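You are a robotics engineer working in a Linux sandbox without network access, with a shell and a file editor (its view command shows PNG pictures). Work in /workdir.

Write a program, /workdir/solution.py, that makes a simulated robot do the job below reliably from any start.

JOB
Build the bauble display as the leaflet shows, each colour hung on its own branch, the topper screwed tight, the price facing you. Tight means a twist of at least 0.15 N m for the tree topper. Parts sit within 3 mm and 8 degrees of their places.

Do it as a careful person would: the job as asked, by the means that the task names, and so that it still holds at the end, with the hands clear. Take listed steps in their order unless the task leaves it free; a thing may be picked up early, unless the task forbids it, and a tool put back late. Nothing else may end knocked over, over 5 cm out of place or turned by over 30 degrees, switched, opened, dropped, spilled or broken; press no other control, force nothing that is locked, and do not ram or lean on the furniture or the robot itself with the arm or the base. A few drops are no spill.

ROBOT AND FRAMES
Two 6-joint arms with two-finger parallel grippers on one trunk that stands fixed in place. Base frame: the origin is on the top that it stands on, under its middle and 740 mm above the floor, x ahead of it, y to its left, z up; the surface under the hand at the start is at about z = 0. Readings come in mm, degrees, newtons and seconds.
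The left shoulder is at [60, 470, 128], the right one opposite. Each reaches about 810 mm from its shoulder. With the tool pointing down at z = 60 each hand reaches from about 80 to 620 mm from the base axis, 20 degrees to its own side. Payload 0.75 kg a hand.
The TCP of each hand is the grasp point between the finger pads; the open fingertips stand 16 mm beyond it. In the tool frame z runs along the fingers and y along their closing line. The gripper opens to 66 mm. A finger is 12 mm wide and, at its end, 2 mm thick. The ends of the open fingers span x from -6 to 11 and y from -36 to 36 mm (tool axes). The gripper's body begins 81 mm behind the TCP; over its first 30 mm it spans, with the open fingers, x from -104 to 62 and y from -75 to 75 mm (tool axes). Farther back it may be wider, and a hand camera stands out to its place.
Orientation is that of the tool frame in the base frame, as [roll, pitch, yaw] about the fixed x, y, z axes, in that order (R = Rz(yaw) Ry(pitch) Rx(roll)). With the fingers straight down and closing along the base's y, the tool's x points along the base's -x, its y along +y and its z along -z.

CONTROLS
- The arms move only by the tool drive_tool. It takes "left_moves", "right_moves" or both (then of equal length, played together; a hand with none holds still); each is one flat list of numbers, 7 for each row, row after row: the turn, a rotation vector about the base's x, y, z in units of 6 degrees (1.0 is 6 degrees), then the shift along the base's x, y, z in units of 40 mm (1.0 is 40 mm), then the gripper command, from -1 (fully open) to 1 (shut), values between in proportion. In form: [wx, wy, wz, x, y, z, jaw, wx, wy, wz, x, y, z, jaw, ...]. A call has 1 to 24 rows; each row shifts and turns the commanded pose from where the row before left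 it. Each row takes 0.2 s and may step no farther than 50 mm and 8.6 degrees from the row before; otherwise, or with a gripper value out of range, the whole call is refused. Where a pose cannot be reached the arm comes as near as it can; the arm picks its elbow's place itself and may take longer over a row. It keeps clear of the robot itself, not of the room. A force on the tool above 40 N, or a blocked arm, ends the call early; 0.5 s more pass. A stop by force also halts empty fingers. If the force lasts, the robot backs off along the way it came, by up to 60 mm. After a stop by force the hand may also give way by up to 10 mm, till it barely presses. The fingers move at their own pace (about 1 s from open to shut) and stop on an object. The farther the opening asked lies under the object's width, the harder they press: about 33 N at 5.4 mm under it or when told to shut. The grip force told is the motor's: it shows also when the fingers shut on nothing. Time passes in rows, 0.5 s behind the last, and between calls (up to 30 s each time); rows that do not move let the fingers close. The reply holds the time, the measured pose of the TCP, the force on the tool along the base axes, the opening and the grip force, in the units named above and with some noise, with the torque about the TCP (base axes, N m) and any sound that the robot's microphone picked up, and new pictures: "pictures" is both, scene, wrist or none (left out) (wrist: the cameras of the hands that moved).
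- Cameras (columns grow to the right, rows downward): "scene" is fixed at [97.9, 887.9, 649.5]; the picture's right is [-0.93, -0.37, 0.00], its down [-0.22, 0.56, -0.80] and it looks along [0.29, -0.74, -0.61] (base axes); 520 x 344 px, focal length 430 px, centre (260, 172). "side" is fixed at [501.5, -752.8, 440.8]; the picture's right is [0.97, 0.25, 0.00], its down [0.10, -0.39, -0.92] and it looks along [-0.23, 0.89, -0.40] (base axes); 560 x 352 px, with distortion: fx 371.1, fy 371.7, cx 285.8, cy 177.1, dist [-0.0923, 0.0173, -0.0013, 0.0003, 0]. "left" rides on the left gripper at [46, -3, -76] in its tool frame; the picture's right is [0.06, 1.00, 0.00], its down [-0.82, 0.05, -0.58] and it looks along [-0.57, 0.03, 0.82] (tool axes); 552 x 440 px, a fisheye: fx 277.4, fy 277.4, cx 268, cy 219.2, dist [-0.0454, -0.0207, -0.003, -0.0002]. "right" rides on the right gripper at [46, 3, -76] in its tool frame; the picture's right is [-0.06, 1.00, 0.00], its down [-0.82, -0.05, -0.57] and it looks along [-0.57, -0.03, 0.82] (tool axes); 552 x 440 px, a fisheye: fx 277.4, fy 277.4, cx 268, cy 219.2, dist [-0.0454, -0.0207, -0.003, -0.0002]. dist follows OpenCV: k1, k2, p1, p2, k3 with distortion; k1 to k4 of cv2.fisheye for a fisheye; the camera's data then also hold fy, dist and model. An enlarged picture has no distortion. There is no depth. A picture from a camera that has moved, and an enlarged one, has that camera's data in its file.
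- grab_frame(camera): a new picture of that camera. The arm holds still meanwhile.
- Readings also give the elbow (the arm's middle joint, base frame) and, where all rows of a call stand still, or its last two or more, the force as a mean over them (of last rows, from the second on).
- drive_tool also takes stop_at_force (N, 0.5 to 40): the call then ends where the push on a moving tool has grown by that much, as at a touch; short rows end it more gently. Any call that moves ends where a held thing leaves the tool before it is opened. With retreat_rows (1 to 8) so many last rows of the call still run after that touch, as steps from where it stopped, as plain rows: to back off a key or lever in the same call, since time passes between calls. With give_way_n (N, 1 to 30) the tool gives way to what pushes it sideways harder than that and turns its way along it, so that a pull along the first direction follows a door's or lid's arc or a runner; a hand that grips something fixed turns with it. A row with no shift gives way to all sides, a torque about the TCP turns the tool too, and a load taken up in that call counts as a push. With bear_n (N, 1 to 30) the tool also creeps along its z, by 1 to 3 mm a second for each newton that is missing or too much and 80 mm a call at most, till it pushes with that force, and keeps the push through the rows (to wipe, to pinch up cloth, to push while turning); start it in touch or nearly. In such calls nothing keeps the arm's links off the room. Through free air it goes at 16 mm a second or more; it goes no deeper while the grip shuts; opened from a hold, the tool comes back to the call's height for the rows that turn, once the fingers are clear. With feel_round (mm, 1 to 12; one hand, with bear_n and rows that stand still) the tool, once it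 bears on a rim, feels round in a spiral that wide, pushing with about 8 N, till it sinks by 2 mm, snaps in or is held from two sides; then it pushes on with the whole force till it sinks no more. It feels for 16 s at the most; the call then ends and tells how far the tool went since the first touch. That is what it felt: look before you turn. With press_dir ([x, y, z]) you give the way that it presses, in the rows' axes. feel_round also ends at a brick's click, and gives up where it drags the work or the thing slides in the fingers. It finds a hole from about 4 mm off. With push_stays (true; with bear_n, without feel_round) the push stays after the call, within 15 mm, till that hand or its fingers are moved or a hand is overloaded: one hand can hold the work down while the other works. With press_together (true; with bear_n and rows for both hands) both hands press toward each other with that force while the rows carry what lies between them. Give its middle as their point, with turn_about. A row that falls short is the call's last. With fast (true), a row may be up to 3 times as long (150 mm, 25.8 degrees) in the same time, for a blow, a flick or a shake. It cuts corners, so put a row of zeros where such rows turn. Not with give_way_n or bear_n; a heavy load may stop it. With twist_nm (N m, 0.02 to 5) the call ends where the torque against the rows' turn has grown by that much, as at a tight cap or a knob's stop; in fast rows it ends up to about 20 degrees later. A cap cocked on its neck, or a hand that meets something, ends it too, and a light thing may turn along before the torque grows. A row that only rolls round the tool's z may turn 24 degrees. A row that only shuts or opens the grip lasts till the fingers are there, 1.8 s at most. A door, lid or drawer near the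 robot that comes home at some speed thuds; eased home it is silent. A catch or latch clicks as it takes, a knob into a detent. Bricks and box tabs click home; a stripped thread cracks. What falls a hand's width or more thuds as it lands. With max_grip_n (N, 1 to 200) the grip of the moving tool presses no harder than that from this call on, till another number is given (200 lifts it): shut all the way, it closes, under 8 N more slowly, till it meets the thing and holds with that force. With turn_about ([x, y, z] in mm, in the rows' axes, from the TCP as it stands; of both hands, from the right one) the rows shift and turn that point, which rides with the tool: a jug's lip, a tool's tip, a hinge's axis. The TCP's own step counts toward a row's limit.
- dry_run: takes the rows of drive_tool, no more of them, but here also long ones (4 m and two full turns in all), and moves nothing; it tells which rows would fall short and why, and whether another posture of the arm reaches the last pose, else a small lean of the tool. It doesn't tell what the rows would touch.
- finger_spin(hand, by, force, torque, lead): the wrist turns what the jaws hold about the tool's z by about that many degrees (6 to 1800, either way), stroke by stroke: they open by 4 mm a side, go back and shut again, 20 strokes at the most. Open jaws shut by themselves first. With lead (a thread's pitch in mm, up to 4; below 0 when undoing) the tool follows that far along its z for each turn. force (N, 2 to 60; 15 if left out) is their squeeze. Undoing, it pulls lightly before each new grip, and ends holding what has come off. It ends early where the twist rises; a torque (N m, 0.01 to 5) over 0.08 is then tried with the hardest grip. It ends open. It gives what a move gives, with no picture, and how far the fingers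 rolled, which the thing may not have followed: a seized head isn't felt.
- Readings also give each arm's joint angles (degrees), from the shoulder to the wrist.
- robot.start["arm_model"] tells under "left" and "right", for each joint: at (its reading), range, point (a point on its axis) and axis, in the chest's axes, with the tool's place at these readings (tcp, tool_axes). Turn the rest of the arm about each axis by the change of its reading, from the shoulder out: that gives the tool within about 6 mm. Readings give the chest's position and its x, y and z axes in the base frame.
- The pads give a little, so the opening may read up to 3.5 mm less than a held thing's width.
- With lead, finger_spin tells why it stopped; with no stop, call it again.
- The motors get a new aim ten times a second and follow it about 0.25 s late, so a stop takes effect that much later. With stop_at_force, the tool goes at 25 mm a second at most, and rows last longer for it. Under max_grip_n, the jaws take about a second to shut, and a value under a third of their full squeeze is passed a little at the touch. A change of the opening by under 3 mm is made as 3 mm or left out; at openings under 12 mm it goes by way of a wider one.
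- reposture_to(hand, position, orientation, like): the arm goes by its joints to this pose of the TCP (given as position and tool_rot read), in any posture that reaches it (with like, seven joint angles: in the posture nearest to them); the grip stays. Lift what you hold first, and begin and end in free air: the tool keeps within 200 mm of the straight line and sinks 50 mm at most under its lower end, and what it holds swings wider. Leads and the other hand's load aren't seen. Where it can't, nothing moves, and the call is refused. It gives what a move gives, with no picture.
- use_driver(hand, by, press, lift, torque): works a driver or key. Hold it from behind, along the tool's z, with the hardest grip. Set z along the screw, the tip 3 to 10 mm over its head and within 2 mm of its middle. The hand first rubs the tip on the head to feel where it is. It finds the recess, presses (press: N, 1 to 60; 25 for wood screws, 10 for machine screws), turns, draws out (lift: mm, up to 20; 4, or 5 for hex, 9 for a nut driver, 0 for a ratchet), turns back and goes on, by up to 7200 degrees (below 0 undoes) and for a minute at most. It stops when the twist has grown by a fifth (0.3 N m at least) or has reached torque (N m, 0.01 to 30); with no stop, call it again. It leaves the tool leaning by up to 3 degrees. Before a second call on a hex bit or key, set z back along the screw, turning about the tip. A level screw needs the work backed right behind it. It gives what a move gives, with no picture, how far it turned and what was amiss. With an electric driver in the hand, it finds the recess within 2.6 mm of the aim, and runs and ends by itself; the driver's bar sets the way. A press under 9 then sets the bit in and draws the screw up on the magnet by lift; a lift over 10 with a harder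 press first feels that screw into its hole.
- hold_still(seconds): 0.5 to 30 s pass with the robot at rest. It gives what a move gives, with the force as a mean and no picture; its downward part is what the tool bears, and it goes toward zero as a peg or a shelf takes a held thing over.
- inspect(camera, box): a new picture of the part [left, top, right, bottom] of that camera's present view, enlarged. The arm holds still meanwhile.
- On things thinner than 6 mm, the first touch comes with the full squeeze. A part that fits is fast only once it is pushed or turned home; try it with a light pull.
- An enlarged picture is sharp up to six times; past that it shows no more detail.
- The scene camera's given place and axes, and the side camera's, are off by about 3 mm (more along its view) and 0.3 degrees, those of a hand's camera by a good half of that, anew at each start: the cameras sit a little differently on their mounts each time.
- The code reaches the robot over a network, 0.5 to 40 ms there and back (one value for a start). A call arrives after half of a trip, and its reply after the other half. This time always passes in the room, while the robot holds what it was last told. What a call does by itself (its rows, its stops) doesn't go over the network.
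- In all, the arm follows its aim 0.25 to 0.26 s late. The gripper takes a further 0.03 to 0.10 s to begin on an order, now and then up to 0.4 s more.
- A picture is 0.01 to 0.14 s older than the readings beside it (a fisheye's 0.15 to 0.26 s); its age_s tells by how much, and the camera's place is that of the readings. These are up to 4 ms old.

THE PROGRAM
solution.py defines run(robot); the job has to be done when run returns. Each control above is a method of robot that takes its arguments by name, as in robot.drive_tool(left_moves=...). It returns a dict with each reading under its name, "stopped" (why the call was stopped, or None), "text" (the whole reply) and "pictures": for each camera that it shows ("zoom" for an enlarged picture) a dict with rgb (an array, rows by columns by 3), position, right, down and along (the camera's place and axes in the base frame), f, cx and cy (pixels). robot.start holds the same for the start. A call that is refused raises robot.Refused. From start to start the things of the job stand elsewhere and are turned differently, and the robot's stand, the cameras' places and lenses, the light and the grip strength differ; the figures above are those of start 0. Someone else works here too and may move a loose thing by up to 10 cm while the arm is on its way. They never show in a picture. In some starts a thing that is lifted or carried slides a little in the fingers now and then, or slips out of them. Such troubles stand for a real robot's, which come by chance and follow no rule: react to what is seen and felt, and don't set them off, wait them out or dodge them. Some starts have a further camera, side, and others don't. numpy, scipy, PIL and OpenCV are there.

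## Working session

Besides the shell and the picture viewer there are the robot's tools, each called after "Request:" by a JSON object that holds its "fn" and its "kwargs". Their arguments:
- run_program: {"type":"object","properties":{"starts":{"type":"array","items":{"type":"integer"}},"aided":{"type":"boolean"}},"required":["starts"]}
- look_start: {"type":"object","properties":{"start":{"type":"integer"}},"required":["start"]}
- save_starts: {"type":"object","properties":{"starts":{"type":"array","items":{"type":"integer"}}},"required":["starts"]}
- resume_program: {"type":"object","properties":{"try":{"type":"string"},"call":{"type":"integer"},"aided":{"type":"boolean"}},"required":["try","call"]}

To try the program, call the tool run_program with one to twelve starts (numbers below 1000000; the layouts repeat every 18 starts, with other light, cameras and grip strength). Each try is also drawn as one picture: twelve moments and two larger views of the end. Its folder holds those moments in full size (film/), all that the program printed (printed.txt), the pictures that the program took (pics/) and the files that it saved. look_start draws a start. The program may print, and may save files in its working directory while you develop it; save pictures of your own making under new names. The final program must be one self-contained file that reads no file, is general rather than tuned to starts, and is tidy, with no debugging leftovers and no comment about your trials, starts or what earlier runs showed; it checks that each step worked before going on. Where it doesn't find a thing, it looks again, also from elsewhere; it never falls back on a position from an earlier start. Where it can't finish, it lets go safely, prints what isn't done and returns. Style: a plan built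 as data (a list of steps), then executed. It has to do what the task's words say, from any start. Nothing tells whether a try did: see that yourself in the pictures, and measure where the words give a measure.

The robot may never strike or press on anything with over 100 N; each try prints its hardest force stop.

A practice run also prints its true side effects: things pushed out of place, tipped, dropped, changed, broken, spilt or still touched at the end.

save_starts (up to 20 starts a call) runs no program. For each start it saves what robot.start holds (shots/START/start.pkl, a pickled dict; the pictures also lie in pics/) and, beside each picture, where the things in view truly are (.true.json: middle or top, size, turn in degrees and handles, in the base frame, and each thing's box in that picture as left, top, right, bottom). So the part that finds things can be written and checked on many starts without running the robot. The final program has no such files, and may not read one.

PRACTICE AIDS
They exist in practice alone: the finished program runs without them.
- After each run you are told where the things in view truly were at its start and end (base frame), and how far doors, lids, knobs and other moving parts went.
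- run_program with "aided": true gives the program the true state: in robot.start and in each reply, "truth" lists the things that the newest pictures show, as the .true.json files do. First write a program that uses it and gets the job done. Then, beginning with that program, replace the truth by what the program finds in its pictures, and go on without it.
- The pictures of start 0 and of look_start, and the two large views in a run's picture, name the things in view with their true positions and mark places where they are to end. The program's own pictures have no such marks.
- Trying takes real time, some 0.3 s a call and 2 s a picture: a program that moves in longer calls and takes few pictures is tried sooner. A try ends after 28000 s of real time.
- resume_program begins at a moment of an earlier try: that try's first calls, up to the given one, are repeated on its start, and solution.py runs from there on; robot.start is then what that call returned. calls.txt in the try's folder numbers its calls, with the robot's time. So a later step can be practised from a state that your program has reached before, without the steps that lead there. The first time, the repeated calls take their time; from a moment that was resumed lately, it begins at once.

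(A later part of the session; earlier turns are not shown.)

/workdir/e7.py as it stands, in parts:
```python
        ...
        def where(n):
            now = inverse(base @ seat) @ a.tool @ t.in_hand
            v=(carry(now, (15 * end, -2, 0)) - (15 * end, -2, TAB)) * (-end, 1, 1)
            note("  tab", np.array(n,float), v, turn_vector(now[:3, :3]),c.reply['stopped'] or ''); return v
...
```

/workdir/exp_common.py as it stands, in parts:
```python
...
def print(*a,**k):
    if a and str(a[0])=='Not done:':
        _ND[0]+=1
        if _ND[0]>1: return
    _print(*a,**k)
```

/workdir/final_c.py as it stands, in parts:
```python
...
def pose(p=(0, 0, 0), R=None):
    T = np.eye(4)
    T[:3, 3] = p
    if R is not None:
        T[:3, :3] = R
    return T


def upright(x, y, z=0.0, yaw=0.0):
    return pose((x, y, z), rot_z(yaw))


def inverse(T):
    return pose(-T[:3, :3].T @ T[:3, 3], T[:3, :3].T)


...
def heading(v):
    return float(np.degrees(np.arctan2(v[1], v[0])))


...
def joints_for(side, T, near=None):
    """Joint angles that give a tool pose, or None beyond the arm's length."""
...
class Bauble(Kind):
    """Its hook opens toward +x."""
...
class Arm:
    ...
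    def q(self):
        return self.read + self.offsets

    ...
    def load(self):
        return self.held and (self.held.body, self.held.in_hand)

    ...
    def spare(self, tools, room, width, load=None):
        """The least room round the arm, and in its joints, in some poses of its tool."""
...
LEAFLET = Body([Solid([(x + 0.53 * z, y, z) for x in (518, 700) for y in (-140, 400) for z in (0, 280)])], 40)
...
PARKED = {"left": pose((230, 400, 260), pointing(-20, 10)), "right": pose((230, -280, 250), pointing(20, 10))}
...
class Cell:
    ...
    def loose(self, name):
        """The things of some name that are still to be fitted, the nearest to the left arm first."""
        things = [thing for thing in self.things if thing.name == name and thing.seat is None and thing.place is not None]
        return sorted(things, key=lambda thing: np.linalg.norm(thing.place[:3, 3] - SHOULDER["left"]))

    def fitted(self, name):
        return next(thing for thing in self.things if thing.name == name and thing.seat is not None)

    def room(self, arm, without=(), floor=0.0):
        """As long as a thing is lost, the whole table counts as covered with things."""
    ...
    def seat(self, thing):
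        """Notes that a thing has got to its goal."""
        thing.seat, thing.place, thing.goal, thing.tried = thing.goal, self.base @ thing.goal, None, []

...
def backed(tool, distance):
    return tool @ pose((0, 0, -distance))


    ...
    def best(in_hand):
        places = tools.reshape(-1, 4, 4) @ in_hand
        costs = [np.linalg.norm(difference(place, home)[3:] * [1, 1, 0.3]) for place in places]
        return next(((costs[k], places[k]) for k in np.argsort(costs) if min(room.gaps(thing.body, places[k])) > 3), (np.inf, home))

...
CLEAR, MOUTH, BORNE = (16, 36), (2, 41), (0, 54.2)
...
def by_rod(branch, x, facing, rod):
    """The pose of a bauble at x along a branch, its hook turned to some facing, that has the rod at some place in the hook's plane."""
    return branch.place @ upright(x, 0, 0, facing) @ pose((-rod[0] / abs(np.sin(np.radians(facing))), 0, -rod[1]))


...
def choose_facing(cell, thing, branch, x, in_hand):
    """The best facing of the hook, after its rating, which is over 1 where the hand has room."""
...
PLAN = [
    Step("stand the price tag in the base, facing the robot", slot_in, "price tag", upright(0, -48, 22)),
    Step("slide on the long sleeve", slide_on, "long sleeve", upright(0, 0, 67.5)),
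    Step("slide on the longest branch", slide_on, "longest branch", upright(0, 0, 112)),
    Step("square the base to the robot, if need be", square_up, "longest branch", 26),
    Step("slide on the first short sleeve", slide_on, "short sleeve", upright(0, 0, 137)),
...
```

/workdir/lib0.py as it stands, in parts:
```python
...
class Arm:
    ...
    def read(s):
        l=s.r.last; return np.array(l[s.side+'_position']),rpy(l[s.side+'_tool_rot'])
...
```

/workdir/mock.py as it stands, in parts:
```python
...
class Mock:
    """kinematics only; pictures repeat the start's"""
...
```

```bash
cd /workdir && cat dry.py; cat src/j_topper.py; cat exp_common.py full.py
```

```text
# dry.py [layouts]: kinematic run of solution.py with perfect perception
import time,json,sys,pickle,traceback,os
from mock import Mock
LAY=pickle.load(open('layouts.pkl','rb'))
def go(k):
    G={}; exec(compile(open('solution.py').read(),'solution.py','exec'),G); np=G['np']; G['save']=lambda *x:0
    class F: support=[1,1]; counts=[99,99]; information=np.eye(6); x=0
    base,places=LAY[k]; m=Mock(k,G); C=G['Cell']; A=G['Arm']; out=[]; cells=[]
    C.base_in=lambda s,p,y:base if s.base is None else None; G['fit_body']=lambda p,sh,pl,*a,**o:(pl,F); A.calibrate_mount=lambda s:F; A.zoom=lambda s,*a,**k:type('P',(),dict(cover=[],camera=s.tool@s.mount,f=500))()
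    C.calibrate=lambda *a:0
    if not os.environ.get('FULL'): C.survey=lambda *a:[]
    def rec(pics,things,**k):
        for t,p in zip(things,places):
            if t.place is None and t.in_hand is None: t.place=p
    G['recognise']=rec; G['note']=lambda *a:out.append(a) if a[0]=='dry' else 0; G['mark']=lambda *a:0
    G['topper_gap']=lambda c,t:(setattr(t,'place',c.base@G['pose']((0,0,269))),0)[1]
    cl=A.close
    def close(s,*f):
        cl(s,*f); tip=G['carry'](s.tool,G['PAD']); ts=[t for t in s.cell.things if t.place is not None]
        m.span[s.side]=max(0,s.grip.span-1); s.drive([],1); s.pinch=s.width
    A.close=close
    G['print']=lambda *a,**k:out.append(a); G['traceback']=type('T',(),dict(format_exc=lambda:traceback.format_exc()[-int(os.environ.get('TB',70)):],print_exc=staticmethod(lambda file=None:out.append((traceback.format_exc()[-int(os.environ.get('TB',70)):],))))); t=time.time()
    try: G['run'](m)
    except Exception: out.append((traceback.format_exc()[-600:],))
    return f"{k} calls {m.calls} rows {m.rows} {time.time()-t:.0f}s "+' | '.join(' '.join(str(x) for x in a if str(x)!='dry') for a in out if not str(a[0]).startswith('lon('))
if __name__=='__main__':
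    from multiprocessing import Pool
    for r in Pool(2).imap(go,list(map(int,sys.argv[1:])) or range(18)): print(r,flush=True)


# ---------------------------------------------------------------- the topper

STROKE, NOTCH, TIGHT = 90, 15, 0.32


def topper_gap(cell, thing):
    """Finds the tree anew by its top branch, and tells how high the topper stands over that."""
    arm, branch = cell.left, cell.fitted("shortest branch")
    picture = cell.close_up(arm, thing, thing.place, [branch.body.cloud_at(branch.place)[:, :3]])
    hub = cell.match(picture, branch, branch.place, [5, 5, 2, 0.5, 0.5, 8], 15, range(-20, 21, 4))
    if hub is None:
        raise Trouble("the tree is not where it was")
    cell.move_base(hub @ inverse(branch.seat))
    found = cell.match(picture, thing, hub @ pose((0, 0, branch.kind.half + 2.5)), [0.7, 0.7, 4, 1, 1, 0.1], 6, least=0.38)
    if found is None:
        raise Trouble("the topper is not on the stud")
    gap = carry(inverse(hub), found[:3, 3])[2] - branch.kind.half
    thing.place = cell.base @ pose((0, 0, POST_TOP + gap))
    return gap


def set_on_stud(cell, name, seat):
    """Stands the topper on the start of the stud's thread."""
    thing, _, base = onto_stud(cell, name, seat, 9)
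    let_go(cell.left, base @ seat, 25)
    gap = topper_gap(cell, thing)
    note("gap", gap)
    if gap > 8:
        raise Trouble("the topper is not down on the stud")
    cell.seat(thing)


def notches(cell, thing, start, press):
    """Turns the left hand clockwise, a notch at a time, and tells the turn and the twist that is read after each."""
    for yaw in start - np.arange(NOTCH, STROKE + 1, NOTCH):
        swing(cell.left, shifted(thing.place, [0, 0, -press]), yaw + NOTCH, yaw, 8, free=not press, rest=1)
        yield yaw, cell.reply["left_ft_torque"][2]


def stroke(cell, thing, start, friction):
    """Grips the topper and turns it, bearing down to steady the base. Tells the turn at the end and the twist there."""
    arm, twists = cell.left, []
    arm.close()
    for (yaw, reading), idle in zip(notches(cell, thing, start, 4.0), friction):
        twists.append(reading - idle)
        if twists[-1] > TIGHT or sum(twist > TIGHT / 2 for twist in twists) > 2:
            break
    note("stroke", np.array(twists) * 10, difference(arm.tool, thing.place @ upright(0, 0, 0, yaw) @ arm.grip.tool), arm.width)
    return yaw, twists[-1]


def tighten(cell, name, seat):
    """Screws the topper down, stroke by stroke, till it is tight. A stroke with open fingers tells the joints' own friction."""
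    arm, thing = cell.left, cell.fitted(name)
    arm.grip = thing.kind.grips[0]
    arm.opening, thing.place = arm.grip.opening, cell.base @ pose(thing.seat[:3, 3])
    start = choose_yaw(cell, thing, seat, inverse(arm.grip.tool), (0, -STROKE / 2, -STROKE))
    if start is None:
        raise Trouble("the left hand cannot reach round the topper")
    arm.travel(backed(thing.place @ upright(0, 0, 0, start) @ arm.grip.tool, 30), cell.room(arm))
    topper_gap(cell, thing)
    arm.settle(thing.place @ upright(0, 0, 0, start) @ arm.grip.tool)
    friction = [reading for _, reading in notches(cell, thing, start, 0.0)]
    yaw, enough = start - STROKE, TIGHT
    for _ in range(45):
        swing(arm, thing.place, yaw, start, 20)
        yaw, twist = stroke(cell, thing, start, friction)
        if twist > TIGHT and thing.place[2, 3] > POST_TOP + 2.5:
            swing(arm, thing.place, yaw, start, 10, free=False)
            yaw = start
        arm.drive([arm.trail.aim(arm.read)])
        arm.open_to(arm.grip.opening)
        before, gap = cell.base, topper_gap(cell, thing)
        turned = difference(cell.base, before)[5]
        note("gap", gap, difference(cell.base, before))
        start, yaw = start - turned, yaw - turned
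        if twist > enough and gap < 1.8:
            break
        if turned < -5:
            enough = max(0.2, enough - 0.06)
    else:
        raise Trouble("the topper does not get tight")
    arm.move(backed(arm.tool, 60), 10)
    arm.trace, thing.seat = [], seat
    cell.follow_base()

import pickle,sys,time,traceback
LOG=[]
class Rec:
    def __init__(s,robot): s.r=robot; s.start=robot.start; s.Refused=robot.Refused; LOG.append(('start',{},robot.start))
    def __getattr__(s,n):
        def f(**k):
            r=getattr(s.r,n)(**k); LOG.append((n,k,{a:b for a,b in r.items() if a not in('pictures','truth')}))
            return r
        return f
np.set_printoptions(precision=1,suppress=True,linewidth=200)
MATCHES=[]; PICS=[]; FITS=[]; STATES={}; LAST=[None]; BASECALL=[0]
_pi=Picture.__init__
def _rec(self,data,tint,camera=None,cover=()):
    _pi(self,data,tint,camera,cover); self.index=len(PICS); PICS.append((dict(data,rgb=cv2.imencode('.jpg',data['rgb'],[1,94,cv2.IMWRITE_JPEG_SAMPLING_FACTOR,cv2.IMWRITE_JPEG_SAMPLING_FACTOR_444])[1]),tint,self.camera,[(p,m) for s,p,m in cover],LAST[0]))
Picture.__init__=_rec
_call=Cell.call
def _c(self,control,**k):
    r=_call(self,control,**k); LAST[0]=(control,k.get('camera'),self.reply['left_grip_width'],self.reply['right_grip_width'],len(LOG)-1); return r
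Cell.call=_c
NOTES=open('notes.txt','w')
def ncall(): return BASECALL[0]+len(LOG)-1
def note(*a):
    out=[]
    if a[0]=='match': MATCHES.append((a[2].index,a[1],a[4],a[5],a[6],a[7]))
    if a[0]=='match': a=(a[0],a[1],[a[2]],a[3],difference(a[4],a[5]))
    if a[0]=='post': a=(a[0],a[1],a[2],difference(a[3],a[4]))
    for x in a:
        if isinstance(x,list) and x and isinstance(x[0],Picture): out.append('pic'+','.join(str(p.index) for p in x))
        elif isinstance(x,Fit):
            out.append('sup '+','.join('%.2f/%d'%sc for sc in zip(x.support,x.counts))); i=0
            for o,pl in zip(getattr(x,'outlines',[]),x.places(x.x)):
                if len(o.uv): FITS.append((o.picture.index,o.pixels(pl),x.found[i:i+len(o.uv)])); i+=len(o.uv)
        elif isinstance(x,float): out.append('%.1f'%x)
        elif isinstance(x,(list,np.ndarray)): out.append('['+' '.join('%.1f'%v for v in np.ravel(x))+']')
        else: out.append(str(x))
    print(ncall(),*out,file=NOTES,flush=True)
def state(c):
    return dict(leaflet=c.leaflet,base=c.base,things=[(t.place,t.in_hand,t.seat) for t in c.things],more=[(t.home,t.goal) for t in c.things],n=ncall(),n0=BASECALL[0],
        arms={a.side:dict(offsets=a.offsets,opening=a.opening,pinch=a.pinch,grip=a.grip and dict(tool=a.grip.tool,span=a.grip.span,opening=a.grip.opening),aim=a.aim,trail=(a.trail.push.copy(),a.trail.state.copy(),a.trail.doubt.copy()),tint=a.tint,mount=a.mount,told_mount=a.told_mount,held=a.held and c.things.index(a.held)) for a in (c.left,c.right)})
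def mark(c,name): STATES[name]=state(c); note('== mark',name)
def restore(robot,run,name):
    import glob
    S,first=pickle.load(open(glob.glob('/workdir/runs/%s/states.pkl'%run)[0],'rb')); S=S[name]
    Cell.prepare=lambda s:None
    now=robot.start; robot.start=first; c=Cell(robot); c.reply=now; BASECALL[0]=S['n']
    c.base=S['base']; c.leaflet=S.get('leaflet',pose())
    for t,x in zip(c.things,S.get('more',[])): t.home,t.goal=x
    for t,x in zip(c.things,S['things']): t.place,t.in_hand,t.seat=x
    for a in (c.left,c.right):
        d=dict(S['arms'][a.side]); tr=d.pop('trail'); a.trail.push,a.trail.state,a.trail.doubt=tr if tr[1].shape==(18,) else (tr[0],np.r_[tr[1].T.ravel(),np.zeros(6)],a.trail.doubt); g=d.pop('grip',None); a.grip=g and type('G',(),g)(); a.__dict__.update(d); a.held=None if a.held is None else c.things[a.held]; a.read=read_joints(a.side,now)
    return c
def save(robot,extra=None):
    pickle.dump(LOG,open('log.pkl','wb')); pickle.dump((PICS,dict(extra or {},fits=FITS,matches=MATCHES)),open('pics.pkl','wb')); pickle.dump((STATES,robot.start),open('states.pkl','wb'))
def named(c,name): return [t for t in c.things if t.name==name and t.seat is None]
_ND=[0]
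_print=print
def print(*a,**k):
    if a and str(a[0])=='Not done:':
        _ND[0]+=1
        if _ND[0]>1: return
    _print(*a,**k)
def run(robot):
    robot=Rec(robot)
    try: build(Cell(robot),list(PLAN))
    except Exception: print(traceback.format_exc()[-700:])
    finally: save(robot)
```

```bash
cd /workdir && cat src/e_arm.py; cat mock.py | head -50
```

```text
# ---------------------------------------------------------------- the room

class Trouble(Exception):
    """Something did not go as it should."""


class BadGrip(Trouble):
    """The hand has to put down what it holds, and take it anew."""

    def __init__(self, arm):
        super().__init__("the %s does not sit well in the %s hand" % (arm.held.name, arm.side))


class Lost(Trouble):
    """A thing has been looked for everywhere in vain."""


# A ValueError comes from a fit to a picture that shows too little.
MISHAPS = (Trouble, ValueError)


class Room:
    """What an arm has to keep clear of: a floor, large bodies with flat faces, and a cloud."""

    def __init__(self, floor, slabs, clouds):
        self.floor, self.slabs = floor, slabs
        self.cloud = np.vstack(clouds + [body.cloud_at(place) for body, place in slabs])

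    def gaps(self, body, place):
        """The distances of a body from the floor and from all else."""
        own = body.cloud_at(place)
        return (own[:, 2] - own[:, 3]).min() - self.floor, min(body.gap(place, self.cloud), *(slab.gap(at, own) for slab, at in self.slabs))


PEDESTAL = Rod((0, 0, 0), (0, 0, 120), 72).cloud(20)


def limbs(side, q):
    points = chain(side, q)[1]
    return [Rod(points[1], points[2], 50), Rod(points[2], points[3], 38)]


def gaps(side, q, room, width, load=None):
    """The room to spare round each piece of an arm in a posture; load is a body with its pose in the hand."""
    tool, links = forward(side, q), limbs(side, q)
    own = np.vstack([PEDESTAL + [*SHOULDER[side][:2], 0, 0], links[0].cloud(20)])
    found = [*room.gaps(fingers(round(width)), tool), *np.subtract(room.gaps(PALM, tool), 5), PALM.gap(tool, own)]
    found += [(link.distance(room.cloud[:, :3]) - room.cloud[:, 3]).min() - 15 for link in links]
    if load:
        found += [*room.gaps(load[0], tool @ load[1]), load[0].gap(tool @ load[1], own)]
    return np.array(found)


def sweep(side, a, b):
    """About how far the hand's farthest point goes between two postures."""
    d = difference(forward(side, b), forward(side, a))
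    return max(np.linalg.norm(d[:3]) + 2.6 * np.linalg.norm(d[3:]), 3 * np.abs(b - a).max())


class Route:
    """Finds postures that lead from a start to a goal. The room to spare has to grow with the distance from them, up to a margin."""

    def __init__(self, side, start, goal, room_at, margin, growth):
        self.side, self.start, self.goal, self.room_at, self.margin, self.growth = side, start, goal, room_at, margin, growth
        self.ends, self.dice = [(end, room_at(end) - 1.5) for end in (start, goal)], np.random.default_rng(0)

    def clear(self, q):
        needed = [np.minimum(spare + 0.3 * far, max(spare.min(), 2) + self.growth * far)
                  for end, spare in self.ends for far in [sweep(self.side, end, q)]]
        return np.all(self.room_at(q) >= np.minimum(self.margin, np.minimum(*needed)))

    def free(self, *way):
        steps = np.vstack([np.linspace(a, b, 2 + int(sweep(self.side, a, b) / 14))[1:] for a, b in zip(way, way[1:])])
        return all(map(self.clear, steps[np.argsort(np.arange(len(steps)) * 0.618 % 1)]))

    def stray(self, near, size, drift):
        """A posture at random round another one, or None."""
        q = joints_for(self.side, nudged(forward(self.side, near), size * self.dice.normal([*drift, 0, 0, 0], [40, 40, 40, 8, 8, 8])), near)
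        return q if to_limits(q) > 4 and q[2] > JOINT_LOW[2] + 10 else None

    def branch(self, tree, q):
        for way in sorted(tree, key=lambda way: np.abs(way[-1] - q) @ [6, 6, 6, 3, 3, 2])[:2]:
            if self.free(way[-1], q):
                tree.append(way + [q])
                return tree[-1]

    def find(self, rise):
        """A way, found by growing a tree from each end, toward the shoulder and upward, or None."""
        if self.free(self.start, self.goal):
            return [self.start, self.goal]
        trees = [[self.start]], [[self.goal]]
        for k in range(700):
            near = self.start + (self.goal - self.start) * self.dice.choice([0, 1, self.dice.random()])
            drift = 25 * unit(SHOULDER[self.side] - forward(self.side, near)[:3, 3]) + [0, 0, rise]
            q = self.stray(near, 0.3 + self.dice.random() * min(3, k / 25), drift)
            ways = [self.branch(tree, q) for tree in trees] if q is not None and self.room_at(q).min() > self.margin / 2 else [None]
            if all(ways):
                return self.pruned(ways[0] + ways[1][-2::-1])

    def cost(self, *way):
        """Grows with a way's length, and with the height from which a load would fall."""
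        return sum(sweep(self.side, a, b) * max(130, forward(self.side, q)[2, 3]) ** 2 for a, b in zip(way, way[1:]) for q in (a, b))

    def pruned(self, way):
        for i in range(len(way) - 2, 0, -1):
            if self.cost(way[i - 1], way[i + 1]) < 1.15 * self.cost(*way[i - 1:i + 2]) and self.free(way[i - 1], way[i + 1]):
                del way[i]
        return way

    def lowered(self, way):
        """A shorter and lower way, found by trying small changes."""
        way = [q for a, b in zip(way, way[1:]) for q in (a, (a + b) / 2)] + way[-1:]
        for size, i in product(np.linspace(1, 0.3, 50), range(1, len(way) - 1)):
            before, now, after = way[i - 1:i + 2]
            q = self.stray(now + self.dice.random() * 0.25 * (before + after - 2 * now), size, (0, 0, 0))
            if q is not None and self.cost(before, q, after) < 0.98 * self.cost(before, now, after) and self.free(before, q, after):
                way[i] = q
        return self.pruned(way)


# ---------------------------------------------------------------- an arm with its camera

class Arm:
    """Poses here are true ones: the joints' readings are corrected by calibrated offsets."""

    def __init__(self, cell, side):
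        self.cell, self.side = cell, side
        self.offsets, self.views, self.opening, self.trace = np.zeros(6), [], WIDEST, []
        self.held, self.grip, self.taken, self.pinch = None, None, pose(), 0.0
        self.read = read_joints(side, cell.reply)
        self.trail = Trail(side)
        self.aim = self.trail.aim(self.read)
        start = cell.reply["pictures"][side]
        self.tint = table_tint(start["rgb"])
        self.lens = Picture(start, self.tint)
        self.mount = self.seen_mount = self.told_mount = inverse(forward(side, self.read)) @ self.lens.camera

    @property
    def q(self):
        return self.read + self.offsets

    @property
    def tool(self):
        return forward(self.side, self.q)

    @property
    def width(self):
        return self.cell.reply[self.side + "_grip_width"]

    @property
    def load(self):
        return self.held and (self.held.body, self.held.in_hand)

    def cloud(self):
        return np.vstack([PALM.cloud_at(self.tool), fingers(round(self.width)).cloud_at(self.tool)] +
                         [limb.cloud(20) for limb in limbs(self.side, self.q)])

    def posture(self, tool, near=None):
        q = joints_for(self.side, tool, near)
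        return q if to_limits(q) > 0 else None

    def spare(self, tools, room, width, load=None):
        """The least room round the arm, and in its joints, in some poses of its tool."""
        least = np.inf
        for q in map(self.posture, tools):
            if q is None or least < -20:
                return -99.0
            least = min(least, gaps(self.side, q, room, width, load).min(), 4 * to_limits(q) - 4)
        return least

    def drive(self, aims, rest=0, **options):
        """Plays commanded poses as rows. Tells whether they ran to their end."""
        jaw = 1 - 2 * float(np.clip(self.opening, 0, WIDEST)) / WIDEST
        aims = list(aims) + [aims[-1] if aims else self.aim] * rest
        for first in range(0, len(aims), 24):
            part = [self.aim] + aims[first:first + 24]
            steps = [difference(b, a) for a, b in zip(part, part[1:])]
            rows = [float(x) for d in steps for x in (*d[3:] / 6, *d[:3] / 40, jaw)]
            reply = self.cell.call("drive_tool", **{self.side + "_moves": rows}, **options)
            short = any("out of reach" in key for key in reply)
            self.aim = self.trail.aim(self.read) if short else forward(self.side, self.read) if reply["stopped"] else part[-1]
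            if self.held and self.width < self.pinch / 2:
                raise Trouble("the %s has slipped out of the %s hand" % (self.held.name, self.side))
            if short or reply["stopped"]:
                note("STOP", short, reply["stopped"])
                self.trail.age(0, 1000)
                return False
        return True

    def follow(self, postures, stride=30.0, rest=0, free=True, **options):
        """Goes through postures, commanding ahead of each joint by its friction and its sag.

        In free air, the miss at the end tells where the command really lies.
        """
        aims, start, here, step = [], self.q, self.q, np.zeros(6)
        for q in postures:
            step = q - here
            self.trail.push = np.where(np.abs(step) > 0.04, np.sign(step), self.trail.push)
            for between in np.linspace(here, q, 1 + int(np.ceil(sweep(self.side, here, q) / stride + 1e-6)))[1:]:
                aim, last = self.trail.aim(between - self.offsets), (aims or [self.aim])[-1]
                d = difference(aim, last)
                count = int(max(np.linalg.norm(d[:3]) / 48, np.linalg.norm(d[3:]) / 8.4)) + 1
                aims += [nudged(last, d * (k + 1) / count) for k in range(count)]
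            here = q
        arrived = self.drive(aims, rest, **options)
        moved = np.abs(self.q - start)
        self.trail.age(moved.max(), 1)
        if arrived and free:
            self.trail.learn(self.read, self.aim, np.abs(step) > np.where(moved > 0.12, 0.04, 0.25))
        return arrived

    def straight(self, start, end, near):
        """Postures along a straight line of the tool, or None where it leaves the arm's reach."""
        d, postures = difference(end, start), []
        for t in np.linspace(0, 1, 2 + int(np.linalg.norm(d * [1, 1, 1, 2, 2, 2]) / 20))[1:]:
            near = self.posture(nudged(start, d * t), near)
            if near is None:
                return None
            postures.append(near)
        return postures

    def move(self, tool, stride=12.0, **options):
        postures = self.straight(self.tool, tool, self.q)
        if postures is None:
            raise Trouble("a place is out of the %s hand's reach" % self.side)
        self.trace.append(self.tool)
        return self.follow(postures, stride, **options)

    def retrace(self):
        """Backs out of close quarters by the way that the hand came in."""
        for tool in self.trace[::-1]:
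            self.move(tool, 8, free=False)
        self.trace = []

    def settle(self, tool, point=PAD, within=np.inf):
        """Creeps up to a pose in free air, so that no joint has to turn back, and mends a small miss at a point of the hand."""
        way = difference(self.tool, tool)
        left = np.linalg.norm(way[:3])
        for short in [d for d in (7, 3) if left > d + 3]:
            self.move(nudged(tool, way * short / left), 6)
        for _ in range(4):
            self.move(tool, 6)
            miss = carry(tool, point) - carry(self.tool, point)
            if not within < np.linalg.norm(miss) < 8:
                break
        return miss

    def travel(self, tool, room):
        """Goes to a pose by a way that keeps clear of everything."""
        goal = self.posture(tool)
        if goal is None:
            raise Trouble("a place is out of the %s hand's reach" % self.side)
        width = max(self.width, self.opening)
        for margin, growth in ((20, 0.12), (14, 0.05), (8, 0.02)):
            route = Route(self.side, self.q, goal, lambda q: gaps(self.side, q, room, width, self.load), margin, growth)
            way = self.held and route.find(8) or route.find(35)
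            if way:
                break
        else:
            raise Trouble("there is no free way for the %s hand" % self.side)
        note("TIGHT WAY", margin) if margin < 20 else None
        self.trace = []
        if self.held and len(way) > 2:
            way = route.lowered(way)
        for q in way[1:]:
            ease = q + (self.q - q) * min(1, 15 / (sweep(self.side, self.q, q) + 1e-6))
            if not self.follow([ease, (ease + q) / 2, q], 40):
                raise Trouble("the %s hand was stopped on its way" % self.side)

    def open_to(self, width):
        self.opening = width
        self.drive([], 1)

    def close(self, force=200):
        self.opening = 0.0
        self.drive([], 1, max_grip_n=force)
        self.drive([], 2)
        self.pinch = self.width

    def pinches(self):
        """Whether the opening suits the grip; the pads give a little."""
        return -5.5 < self.width - self.grip.span < 2.5 and self.width >= self.pinch / 2

    def release(self, place, opening=None):
        """Opens the hand on what it holds, which is then at some place, or lost."""
        self.held.place, self.held.in_hand, self.held = place, None, None
        self.open_to(opening or self.grip.opening)

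    def view(self, point, distance, azimuth, tilt, above=0.1):
        """The tool's pose from which its camera has a point ahead, a little clear of the fingers."""
        R = pointing(azimuth, tilt)
        camera = pose(R=R) @ self.mount
        return pose(point - camera[:3, 3] - distance * unit(camera[:3, 2] - above * camera[:3, 1]), R)

    def zoom(self, points, margin=15):
        """An enlarged picture that takes in some points of the room, once the arm has come to rest."""
        self.cell.call("hold_still", seconds=0.7)
        uv = self.lens.project(carry(inverse(self.tool @ self.mount), points))
        low = np.clip(uv.min(0) - margin, 0, self.lens.size - 60)
        high = np.clip(uv.max(0) + margin, low + 60, self.lens.size)
        data = self.cell.call("inspect", camera=self.side, box=[int(x) for x in (*low, *high)])["pictures"]["zoom"]
        self.read = joints_for(self.side, camera_pose(data) @ inverse(self.told_mount), self.read)
        return Picture(data, self.tint, self.tool @ self.mount, [(fingers(round(self.width + 1)).shapes, inverse(self.mount), 1.0)])

    def calibrate_mount(self):
        """Finds where the camera sits from where it sees the open fingertips."""
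        tips = fingertips(self.width)
        picture = self.zoom(carry(self.tool, np.vstack([tip.corners for tip in tips])))
        fit = Fit(lambda x: [(picture, [(tips, inverse(shifted(self.told_mount, x)))], [])], [2.5] * 3, slide=30)
        if fit.support[0] > 0.2:
            self.mount = self.seen_mount = shifted(self.told_mount, fit.x)

    def misses(self, base):
        """How far, in units of their doubt, the arm's views of the base lie from a place of it."""
        return np.ravel([weights @ difference(camera @ inverse(forward(self.side, read + self.offsets) @ self.mount) @ base, seen)
                         for read, camera, seen, weights in self.views])
import pickle,numpy as np
class Mock:
    """kinematics only; pictures repeat the start's"""
    class Refused(Exception): pass
    def __init__(s,k,G):
        s.start=pickle.load(open(f'/workdir/shots/{k}/start.pkl','rb')); s.G=G; s.r=dict(s.start); s.aim={}; s.q={}; s.rows=0; s.calls=0; s.span=dict(left=0,right=0); s.mount={}
        for a in ('left','right'):
            q=G['read_joints'](a,s.start); s.q[a]=q; s.aim[a]=G['forward'](a,q-G['Trail'](a).terms(q)[0]); s.mount[a]=G['inverse'](G['forward'](a,q))@G['camera_pose'](s.start['pictures'][a])
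    def drive_tool(s,**k):
        G=s.G; r=dict(s.r); s.calls+=1
        for a in ('left','right'):
            if a+'_moves' not in k: continue
            M=np.array(k[a+'_moves']).reshape(-1,7); assert 1<=len(M)<=24; s.rows+=len(M)
            if 'bear_n' in k: M[0,5]-=11.5/40
            for m in M:
                assert np.linalg.norm(m[:3])*6<=8.6 and np.linalg.norm(m[3:6])*40<=50 and abs(m[6])<=1,m
                s.aim[a]=G['nudged'](s.aim[a],np.r_[m[3:6]*40,m[:3]*6]); c=G['joints_for'](a,s.aim[a],s.q[a]); assert c is not None,'out of reach'
                t=G['Trail'](a); t.push=np.ones(6); sg,F=t.terms(c); c=c+sg; s.q[a]=np.clip(s.q[a],c-F[:,1],c+F[:,1])
            q=s.q[a]; T,P,_=G['chain'](a,q); sg=-1 if a=='left' else 1
            r[a+'_position']=T[:3,3]; r[a+'_tool_rot']=G['Rotation'].from_matrix(T[:3,:3]).as_euler('xyz',degrees=True); r[a+'_elbow']=P[2]
            r[a+'_joint angles']=[q[0]*sg,q[1],0,q[2],q[3]*sg,q[4],q[5]*sg]; r[a+'_grip_width']=max((1-M[-1,6])*33,s.span[a] if M[-1,6]>.99 else 0)
        r['left_ft_torque']=[0,0,0.5*(r['left_grip_width']<34)]; r['text']=''; r['stopped']=None; s.r=r; return r
    def hold_still(s,seconds): return dict(s.r)
    def pic(s,c):
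        d=dict(s.start['pictures'][c])
        if c in s.q:
            C=s.G['forward'](c,s.q[c])@s.mount[c]; d.update(position=C[:3,3],right=C[:3,0],down=C[:3,1],along=C[:3,2])
        return d
    def grab_frame(s,camera): return {'pictures':{camera:s.pic(camera)}}
    def inspect(s,camera,box): return {'pictures':{'zoom':s.pic(camera)}}
```

```bash
cd /workdir && grep -n "class Bauble" -A48 src/d_models.py; grep -n "class Thing" -A28 src/d_models.py; grep -n "class Branch" -A32 src/d_models.py
```

```text
126:class Bauble(Kind):
127-    """Its hook opens toward +x."""
128-    slide, standing = 0.4, [upright(0, 0, 27, 90)]
129-    plain, lying = 1, [pose((0, 0, 24))]
130-    grips = [Grip(1.6, ARC, 180, tilt, 0.5) for tilt in (41, 38, 44, 48, 53)]
131-    loose_grips = [Grip(40, (0, 0, 0), 0, 0, 6, frame=T) for T in ANY_WAY[:8000]]
132-
133-    def __init__(self, colour):
134-        shapes = [ball((0, 0, 0), 20, "mirror"), lathe([(7.2, 18.5), (6, 26.2)], "brass", 12)]
135-        self.body = Body(shapes + [Rod(a, b, 0.8, "brass") for a, b in zip(HOOK, HOOK[1:])])
136-        self.probes = [(colour, 0.7 if colour == "red" else 0.5, np.vstack([ring(14, 0, 12), ring(8, -8, 4)])),
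137-                       ("brass", 0.5, np.vstack([ring(4, 25, 6), ring(5, 21, 6)]))]
138-
139-
140-TAB = 8.0
141-
142-
143-class Tag(Kind):
144-    """Its price is on the side of -y, and its cut edges are dark."""
145-    plate = rectangle(29, 16, 0, 4, (0, TAB + 16))[:, [0, 2, 1]]
146-    top = [(x * s, y * s, z) for s in (1, -1) for x, y, z in ((25, -2, 40), (28.8, -2, 37.4), (28.8, 2, 37.4), (25, 2, 40))]
147-    body = Body([Solid(np.vstack([plate - (0, 2, 0), plate + (0, 2, 0)])), block((-15, -2, 0), (15, 2, TAB)),
148-                 Face(plate - (0, 2, 0), (0, -1, 0), "plywood"), Face(plate + (0, 2, 0), (0, 1, 0), "plywood"),
149-                 Face(top, (0, 0, 1))])
150-    probes = [("reddish", 0.3, np.array(list(product(range(-16, 17, 4), [-2.0], (19, 24, 29))))),
151-              ("plywood", 0.9, np.array([(x, -2, z) for x in (-25, 25) for z in (14, 24, 34)] + [(x, -2, 37.5) for x in (-15, 0, 15)]))]
152-    standing = spun(10, pose((0, 0, 4.5)))
153-    lying = [T for face in (90, -90) for T in spun(10, pose((0, 0, 2), rot_x(face)) @ pose((0, 0, -24)))]
154-    grips = [Grip(4, (-8, 0, 21), 0, tilt, 8, roll, end) for end, tilt, roll in product(spun(180), (28, 34, 22, 40), (0, 180))]
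155-
156-
157-KIT = [("longest branch", Branch((65, 122)), 1), ("long branch", Branch((98,)), 1),
158-       ("short branch", Branch((74,)), 1), ("shortest branch", Branch((50,)), 1),
159-       ("long sleeve", Sleeve(75), 1), ("short sleeve", Sleeve(36), 3), ("topper", Topper(), 1),
160-       ("pink bauble", Bauble("pink"), 2), ("red bauble", Bauble("red"), 4), ("blue bauble", Bauble("blue"), 2),
161-       ("gold bauble", Bauble("gold"), 2), ("price tag", Tag(), 1)]
162-
163-
164-class Thing:
165-    """A part, with what is known of its pose: its place in the room, in the hand, or its seat on the base.
166-
167-    home is the place where it was laid out, goal the seat that it is being brought to, and
168-    tried lists the hand's poses in which it has been reached for.
169-    """
170-
171-    def __init__(self, name, kind):
172-        self.name, self.kind, self.body, self.tried = name, kind, kind.body, []
173-        self.place = self.in_hand = self.seat = self.home = self.goal = None
174-
164:class Thing:
165-    """A part, with what is known of its pose: its place in the room, in the hand, or its seat on the base.
166-
167-    home is the place where it was laid out, goal the seat that it is being brought to, and
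168-    tried lists the hand's poses in which it has been reached for.
169-    """
170-
171-    def __init__(self, name, kind):
172-        self.name, self.kind, self.body, self.tried = name, kind, kind.body, []
173-        self.place = self.in_hand = self.seat = self.home = self.goal = None
174-
175-    @property
176-    def lost(self):
177-        return self.place is None and self.in_hand is None
178-
179-
180-SPOTS = np.array(list(product(np.arange(30, 580, 2.5), np.arange(-320, 560, 2.5))))
181-
182-
183-def candidates(pictures, kind, most, fallen):
184-    """Poses at which some pictures may show a kind of part, each with its picture, its probes and how well its edges show."""
185-    ways = [(kind.standing, kind.probes, kind.body.shapes, [5, 5, 1.5, 0.3, 0.3, 12])]
186-    if fallen:
187-        ways.append((kind.lying, kind.probes[:kind.plain], kind.body.shapes[:kind.plain], [10, 10, 10, 5, 5, 12]))
188-    for picture, (rests, probes, shapes, spread) in product(pictures, ways):
189-        for guess in sightings(picture, probes, rests, SPOTS, most):
190-            if isinstance(kind, Tag) and carry(inverse(guess), picture.camera[:3, 3])[1] > 0:
191-                guess = guess @ upright(0, -4, 0, 180)
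192-            place, fit = fit_body([picture], shapes, guess, spread, reaches=(6, 4, 2.5, 2))
89:class Branch(Kind):
90-    half, crisp, symmetries = 7.0, 0.75, spun(180)
91-    standing = lying = spun(2, pose((0, 0, 7)), 180)
92-
93-    def __init__(self, hangers):
94-        beads = np.array([(side * (x + d), 0, 0) for side in (1, -1) for x in hangers for d in (-13, 13)], float)
95-        self.end = beads[:, 0].max()
96-        shapes = [block((-12, -12, -7), (12, 12, 7), "green")] + [Rod((12 * s, 0, 0), (self.end * s, 0, 0), ROD, "green") for s in (1, -1)]
97-        shapes += [ball(bead, BEAD, "bead") for bead in beads] + [Face(rectangle(4.15, 4.15, z), (0, 0, z / 7)) for z in (7, -7)]
98-        self.body = Body(shapes)
99-        rod = [(side * x, 0, 0) for side in (1, -1) for x in (20, *hangers)]
100-        self.probes = [("green", 0.9, np.vstack([rectangle(8, 8, 3), rod])), ("wood", 0.9, beads)]
101-        self.grips = [Grip(24, (-5, 0, 3.5), 0, 47, 6, frame=end) for end in self.symmetries]
102-        self.deep_grips = [Grip(24, (0, 0, 0), 0, 48, 11, frame=end) for end in self.symmetries]
103-        self.loose_grips = [Grip(24, (0, 0, 3.5), 0, tilt, 6, frame=end) for end in self.symmetries for tilt in (0, 15, 30, 45)]
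104-        self.loose_grips += [Grip(2 * ROD, (x, 0, 0), 0, tilt, 2.5, frame=end @ pose(R=rot_x(aside)))
105-                             for end in self.symmetries for x in (-24, 24) for aside in (20, -20) for tilt in (0, 20)]
106-
107-
108-class Topper(Kind):
109-    body = Body([lathe([(12, 0), (12, 10), (8, 12.5)], "brass"),
110-                 lathe([(8, 12.5), (14, 18), (16.7, 26), (15, 33.5), (5, 47.3)], "brass", 20),
111-                 lathe([(5, 47.3), (7.3, 52.5), (3.9, 58)], "brass", 16), lathe([(3.9, 58), (0.9, 82)], "brass", 12)])
112-    probes = [("brass", 0.85, np.vstack([ring(8, 4, 4), ring(12, 26, 6), [(0, 0, 40), (0, 0, 52), (0, 0, 62)]]))]
113-    standing, lying, symmetries = [pose()], spun(15, pose((-26, 0, 12), rot_y(80))), spun(10)
114-    grips = all_round(33, (0, 0, 27), 10, [(32, 0)])
115-    loose_grips = all_round(33, (0, 0, 27), 8, [(0, 0), (20, 0), (45, 0), (60, 0), (20, 180), (32, 180), (45, 180)])
116-    lying_grips = all_round(33, (0, 0, 27), 6, product(range(20, 145, 20), (0, 180)))
117-
118-
119-ANY_WAY = np.array([pose(R=R) for R in Rotation.random(40000, random_state=0).as_matrix()])
120-ARC = np.array([0.0, 0.0, 51.0])
121-HOOK = np.array([(x, 0, z) for x, z in [(0, 26), (0, 32.5), (-7.5, 40.5), (-7.5, 51), (-5.3, 56.3), (0, 58.5),
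```

```bash
cd /workdir && cat > t90.py <<'E'
# feasibility of every bauble place for base poses
import pickle,sys,os,numpy as np
from mock import Mock
G={}; exec(compile(open(os.environ.get('SRC','final_c.py')).read(),'s','exec'),G); globals().update(G)
LAY=pickle.load(open('layouts.pkl','rb'))
def built(k,base,upto=None):
    m=Mock(k,G); c=Cell(m); c.base=base
    for t,p in zip(c.things,LAY[k][1]): t.place=t.home=p
    c.leaflet = pose((max(0, c.loose("price tag")[0].place[0, 3] + 40 - LEAFLET.low[0]), 0, 0))
    for a in (c.left,c.right): a.read=joints_for(a.side,PARKED[a.side])
    for s in PLAN[:upto or 12]:
        if s.action in (slot_in,slide_on,tighten):
            t=c.loose(s.part)[0]; t.goal=s.where; c.seat(t)
    return c
def rate(args):
    k,x,y,yaw=args; c=built(k,upright(x,y,0,yaw)); out=[]
    for s in PLAN:
        if s.action is hang:
            t=c.loose(s.part)[0]; b=c.fitted(s.where[0]); X=s.where[1]
            r=[choose_facing(c,t,b,X,inverse(g.tool)) for g in t.kind.grips]; best=max(r)
            out.append(best[0]); t.goal=inverse(c.base)@by_rod(b,X,best[1],BORNE); c.seat(t)
    return '%d %3d %3d %4d: '%args+' '.join('%5.1f'%v for v in out)
if __name__=='__main__':
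    from multiprocessing import Pool
    jobs=[(16,x,y,yaw) for x,y in ((357,145),(375,151)) for yaw in range(-145,-89,5)]
    for r in Pool(2).imap(rate,jobs): print(r,flush=True)
E
export OMP_NUM_THREADS=1 OPENBLAS_NUM_THREADS=1; sed -i 's/globals().update(G)/globals().update({k:v for k,v in G.items() if not k.startswith("__")})/' t90.py; time python t90.py; python -c "
import pickle,numpy as np
L=pickle.load(open('layouts.pkl','rb'))
for k in range(18):
    b=L[k][0]; print(k,b[:2,3].round(),round(np.degrees(np.arctan2(b[1,0],b[0,0]))),end=' | ')
"
```

```text
16 357 145 -145:   3.6   3.5  10.0   9.6   4.4   8.9   9.5   9.0   4.5   8.7
16 357 145 -140:   3.6   3.5   9.8   9.7  -1.0   8.8   9.3   9.1  -1.0   8.4
16 357 145 -135:   3.5   3.6   9.7   9.8  -1.0   8.8   9.1   9.3  -1.0   8.4
16 357 145 -130:   3.5   3.6   9.6  10.0   4.4   8.9   9.0   9.5   4.5   8.8
16 357 145 -125:   3.5   3.5   9.6  10.1   6.3   9.0   8.9   9.8   6.5   9.2
16 357 145 -120:   3.5   3.5   9.5  10.4   7.8   9.1   8.8   9.7   7.9   9.6
16 357 145 -115:   3.5   3.5   9.5  10.5   9.2   9.3   8.7   9.4   8.9   9.7
16 357 145 -110:   3.5   3.5   9.5  10.1   9.6   9.5   8.7   9.1   9.3   9.7
16 357 145 -105:   3.5   3.6   9.5   9.9   9.6   9.5   8.6   8.9   9.6   9.7
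16 357 145 -100:   3.5   3.5   9.5   9.7   9.6   9.5   8.6   8.8   9.7   9.8
16 357 145  -95:   3.5   3.5   9.5   9.5   9.6   9.6   8.6   8.7   9.7   9.8
16 357 145  -90:   3.5   3.4   9.5   9.4   9.6   9.7   8.6   8.6   9.8   9.9
16 375 151 -145:   3.6   3.5  10.0   9.6   4.3   8.9   9.6   8.9   4.4   8.9
16 375 151 -140:   3.6   3.5   9.9   9.7  -1.0   8.8   9.4   9.1  -1.0   8.5
16 375 151 -135:   3.5   3.5   9.8   9.8  -1.0   8.7   9.2   9.2  -1.0   8.2
16 375 151 -130:   3.5   3.6   9.7   9.9  -1.0   8.8   9.0   9.4  -1.0   8.6
16 375 151 -125:   3.5   3.6   9.6  10.0   4.4   8.9   8.9   9.7   4.5   9.0
16 375 151 -120:   3.5   3.5   9.6  10.3   6.3   9.1   8.8   9.8   6.5   9.4
16 375 151 -115:   3.5   3.5   9.6  10.6   7.9   9.2   8.7   9.5   8.0   9.6
16 375 151 -110:   3.5   3.4   9.5  10.3   9.2   9.4   8.7   9.2   9.1   9.7
16 375 151 -105:   3.5   3.5   9.5   9.9   9.6   9.5   8.6   9.0   9.4   9.7
16 375 151 -100:   3.5   3.5   9.5   9.7   9.6   9.5   8.6   8.9   9.6   9.7
16 375 151  -95:   3.5   3.5   9.5   9.5   9.6   9.5   8.6   8.7   9.7   9.8
16 375 151  -90:   3.5   3.4   9.5   9.4   9.6   9.6   8.6   8.6   9.8   9.9
0 [373. 154.] -82 | 1 [353. 125.] -95 | 2 [393. 161.] -107 | 3 [390. 156.] -105 | 4 [418. 134.] -90 | 5 [382. 138.] -85 | 6 [402. 157.] -81 | 7 [366. 107.] -83 | 8 [395. 146.] -78 | 9 [356. 136.] -94 | 10 [368. 155.] -84 | 11 [350. 154.] -104 | 12 [406. 134.] -90 | 13 [406. 141.] -72 | 14 [359. 119.] -90 | 15 [388.  99.] -90 | 16 [375. 151.] -128 | 17 [386. 141.] -93 | 
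real	0m34.033s
user	1m5.284s
sys	0m0.276s
```

```bash
cd /workdir && cat > t91.py <<'E'
from t90 import *
def f(k):
    b=LAY[k][0]; y0=heading(b[:,0]); out=[]
    for d in (-25,-20,-15,-10,-5,0,5):
        c=built(k,upright(*b[:2,3],0,y0+d))
        ends = (upright(155, 16, 75, -90), upright(16, 131, 125, 180), upright(16,83,225,180))
        qs=[joints_for('left',c.base@e@Bauble.grips[0].tool) for e in ends]
        out.append('/'.join('%2d'%(0 if q is None else q[2]) for q in qs))
    c=built(k,upright(*b[:2,3],0,y0-10)); g=[]
    for n in ('longest branch','long branch','short branch','shortest branch'):
        t=c.fitted(n); room=c.room(c.left,[t],-12)
        g.append(','.join('%d'%c.left.spare([t.place@gr.tool,backed(t.place@gr.tool,45)],room,gr.opening) for gr in t.kind.deep_grips))
    return '%2d %4d '%(k,y0)+' '.join(out)+' | '+' '.join(g)
if __name__=='__main__':
    from multiprocessing import Pool
    for r in Pool(2).imap(f,range(18)): print(r,flush=True)
E
export OMP_NUM_THREADS=1 OPENBLAS_NUM_THREADS=1; time python t91.py; for r in runs/053_* runs/049_*; do echo $r $(grep -E "turned|stroke|gap" $r/notes.txt | grep -E " turned" | cut -d' ' -f2-9 | tr '\n' ' ') "|" $(grep -E " gap " $r/notes.txt | awk '{gsub(/\]/,""); s+=$9; if ($9<-2.5) printf "%s ", $9} END {print "sum", s}'); done
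```

```text
 0  -82 85/50/47 80/56/53 75/62/58 70/67/63 64/72/67 58/77/71 51/82/75 | -99,-99 -19,-99 7,-99 5,-99
 1  -95 91/30/29 87/40/38 82/48/45 76/54/51 71/60/56 65/66/61 59/71/66 | -99,-99 -19,-99 7,-99 5,-99
 2 -107 107/ 0/ 0 103/ 0/ 0 99/ 0/ 0 95/ 0/ 0 90/31/30 85/41/39 80/48/46 | -99,-99 -19,-99 7,-99 5,-99
 3 -105 105/ 0/ 0 101/ 0/ 0 96/ 0/ 0 92/24/22 87/36/34 82/44/42 77/51/49 | -99,-99 -19,-99 7,-99 5,-99
 4  -90 83/ 0/ 0 78/ 0/ 0 72/ 0/ 0 66/26/23 59/39/35 51/48/44 42/55/50 | -99,-99 -19,-99 7,-99 5,-99
 5  -85 83/35/33 78/44/41 72/51/48 66/58/54 60/64/59 53/69/64 45/74/68 | -99,-99 -19,-99 7,-99 5,-99
 6  -81 82/35/33 77/44/42 71/52/48 65/58/54 59/64/59 52/69/64 44/74/68 | -99,-99 -19,-99 7,-99 5,-99
 7  -83 73/38/35 67/46/43 60/54/50 53/60/55 45/66/60 35/71/65 17/77/69 | -99,-99 -19,-99 7,-99 5,-99
 8  -78 76/42/40 71/50/47 65/56/53 58/63/58 51/68/63 43/73/67 33/78/71 | -99,-99 -19,-99 7,-99 5,-99
 9  -94 93/35/34 89/44/42 84/50/48 79/57/54 73/62/59 68/68/63 62/73/68 | -99,-99 -19,-99 7,-99 5,-99
10  -84 88/50/47 83/56/53 78/61/58 73/67/63 67/72/67 61/77/71 55/81/75 | -99,-99 -19,-99 7,-99 5,-99
11 -104 107/30/28 102/38/37 98/45/43 94/51/49 89/57/54 84/62/59 80/68/64 | -99,-99 -19,-99 7,-99 5,-99
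12  -90 84/ 0/ 0 79/ 0/ 0 73/23/20 67/37/34 61/46/42 54/53/49 46/60/55 | -99,-99 -19,-99 7,-99 5,-99
13  -72 66/44/41 60/52/48 52/59/54 44/65/59 34/70/64  0/75/68  0/80/72 | -99,-99 -19,-99 7,-99 5,-99
14  -90 85/33/32 79/43/40 74/50/47 68/57/53 62/63/58 56/68/63 48/73/67 | -99,-99 -19,-99 7,-99 5,-99
15  -90 76/ 0/ 0 70/ 0/ 0 64/22/16 57/37/33 49/46/42 39/54/49 24/60/54 | -99,-99 -19,-99 7,-99 5,-99
16 -128 121/ 0/ 0 118/ 0/ 0 115/ 0/ 0 111/ 0/ 0 107/ 0/ 0 103/ 0/ 0 99/ 0/ 0 | -99,-99 -19,-99 7,7 5,-99
17  -93 91/ 0/ 0 86/25/24 81/37/35 76/46/43 70/53/49 64/59/55 58/65/60 | -99,-99 -19,-99 7,-99 5,-99
runs/053_start4616 | -2.6 sum -4.6
runs/053_start4728 | sum -2.9
runs/053_start5258 turned [-5.8 -5.6 -0.2 -0.1 0.1 20.6] 23.2 | -3.5 -4.0 sum -10.1
runs/053_start5807 | -3.6 -2.6 sum -9.9
runs/053_start5917 turned [4.7 0.7 1.4 -0.6 0.0 -17.3] 23.5 | -2.9 sum -4.2
runs/053_start6013 | -3.9 sum -5.4
runs/053_start6124 | sum -5.2
runs/053_start6237 | -3.3 sum -5.8
runs/053_start6352 turned [-5.6 -4.2 0.2 -0.8 -0.8 26.9] 23.5 | -4.6 -7.5 sum -18.6
runs/053_start6450 | -2.6 sum -4.6
runs/053_start6566 | sum -4.6
runs/053_start6675 | -3.2 sum -4
runs/049_start3204 | -2.7 sum -2.4
runs/049_start3314 turned [-6.0 -6.3 -0.5 0.0 0.0 19.9] 23.3 | -2.9 sum -5.8
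runs/049_start3423 turned [-10.4 -6.7 0.8 -0.0 -0.1 16.5] 23.5 | sum -5.3
runs/049_start3533 | sum
runs/049_start3643 turned [2.6 1.2 1.4 -0.2 0.3 -8.0] 23.1 | -3.8 sum -6.7
runs/049_start3754 | -3.5 -2.8 sum -9.4
runs/049_start3863 | -3.5 -9.1 sum -19.2
runs/049_start3973 turned [6.1 0.7 1.7 -0.2 0.2 -16.7] 23.6 | -3.3 sum -3.1
runs/049_start4069 | -4.5 sum -7.2
runs/049_start4180 | sum -3.6
runs/049_start4293 | -3.2 -6.3 sum -10.3
runs/049_start4408 turned [-6.0 -4.3 0.5 -0.4 -0.3 26.9] 23.9 | sum -3.1
real	0m2.271s
user	0m3.055s
sys	0m0.516s
```

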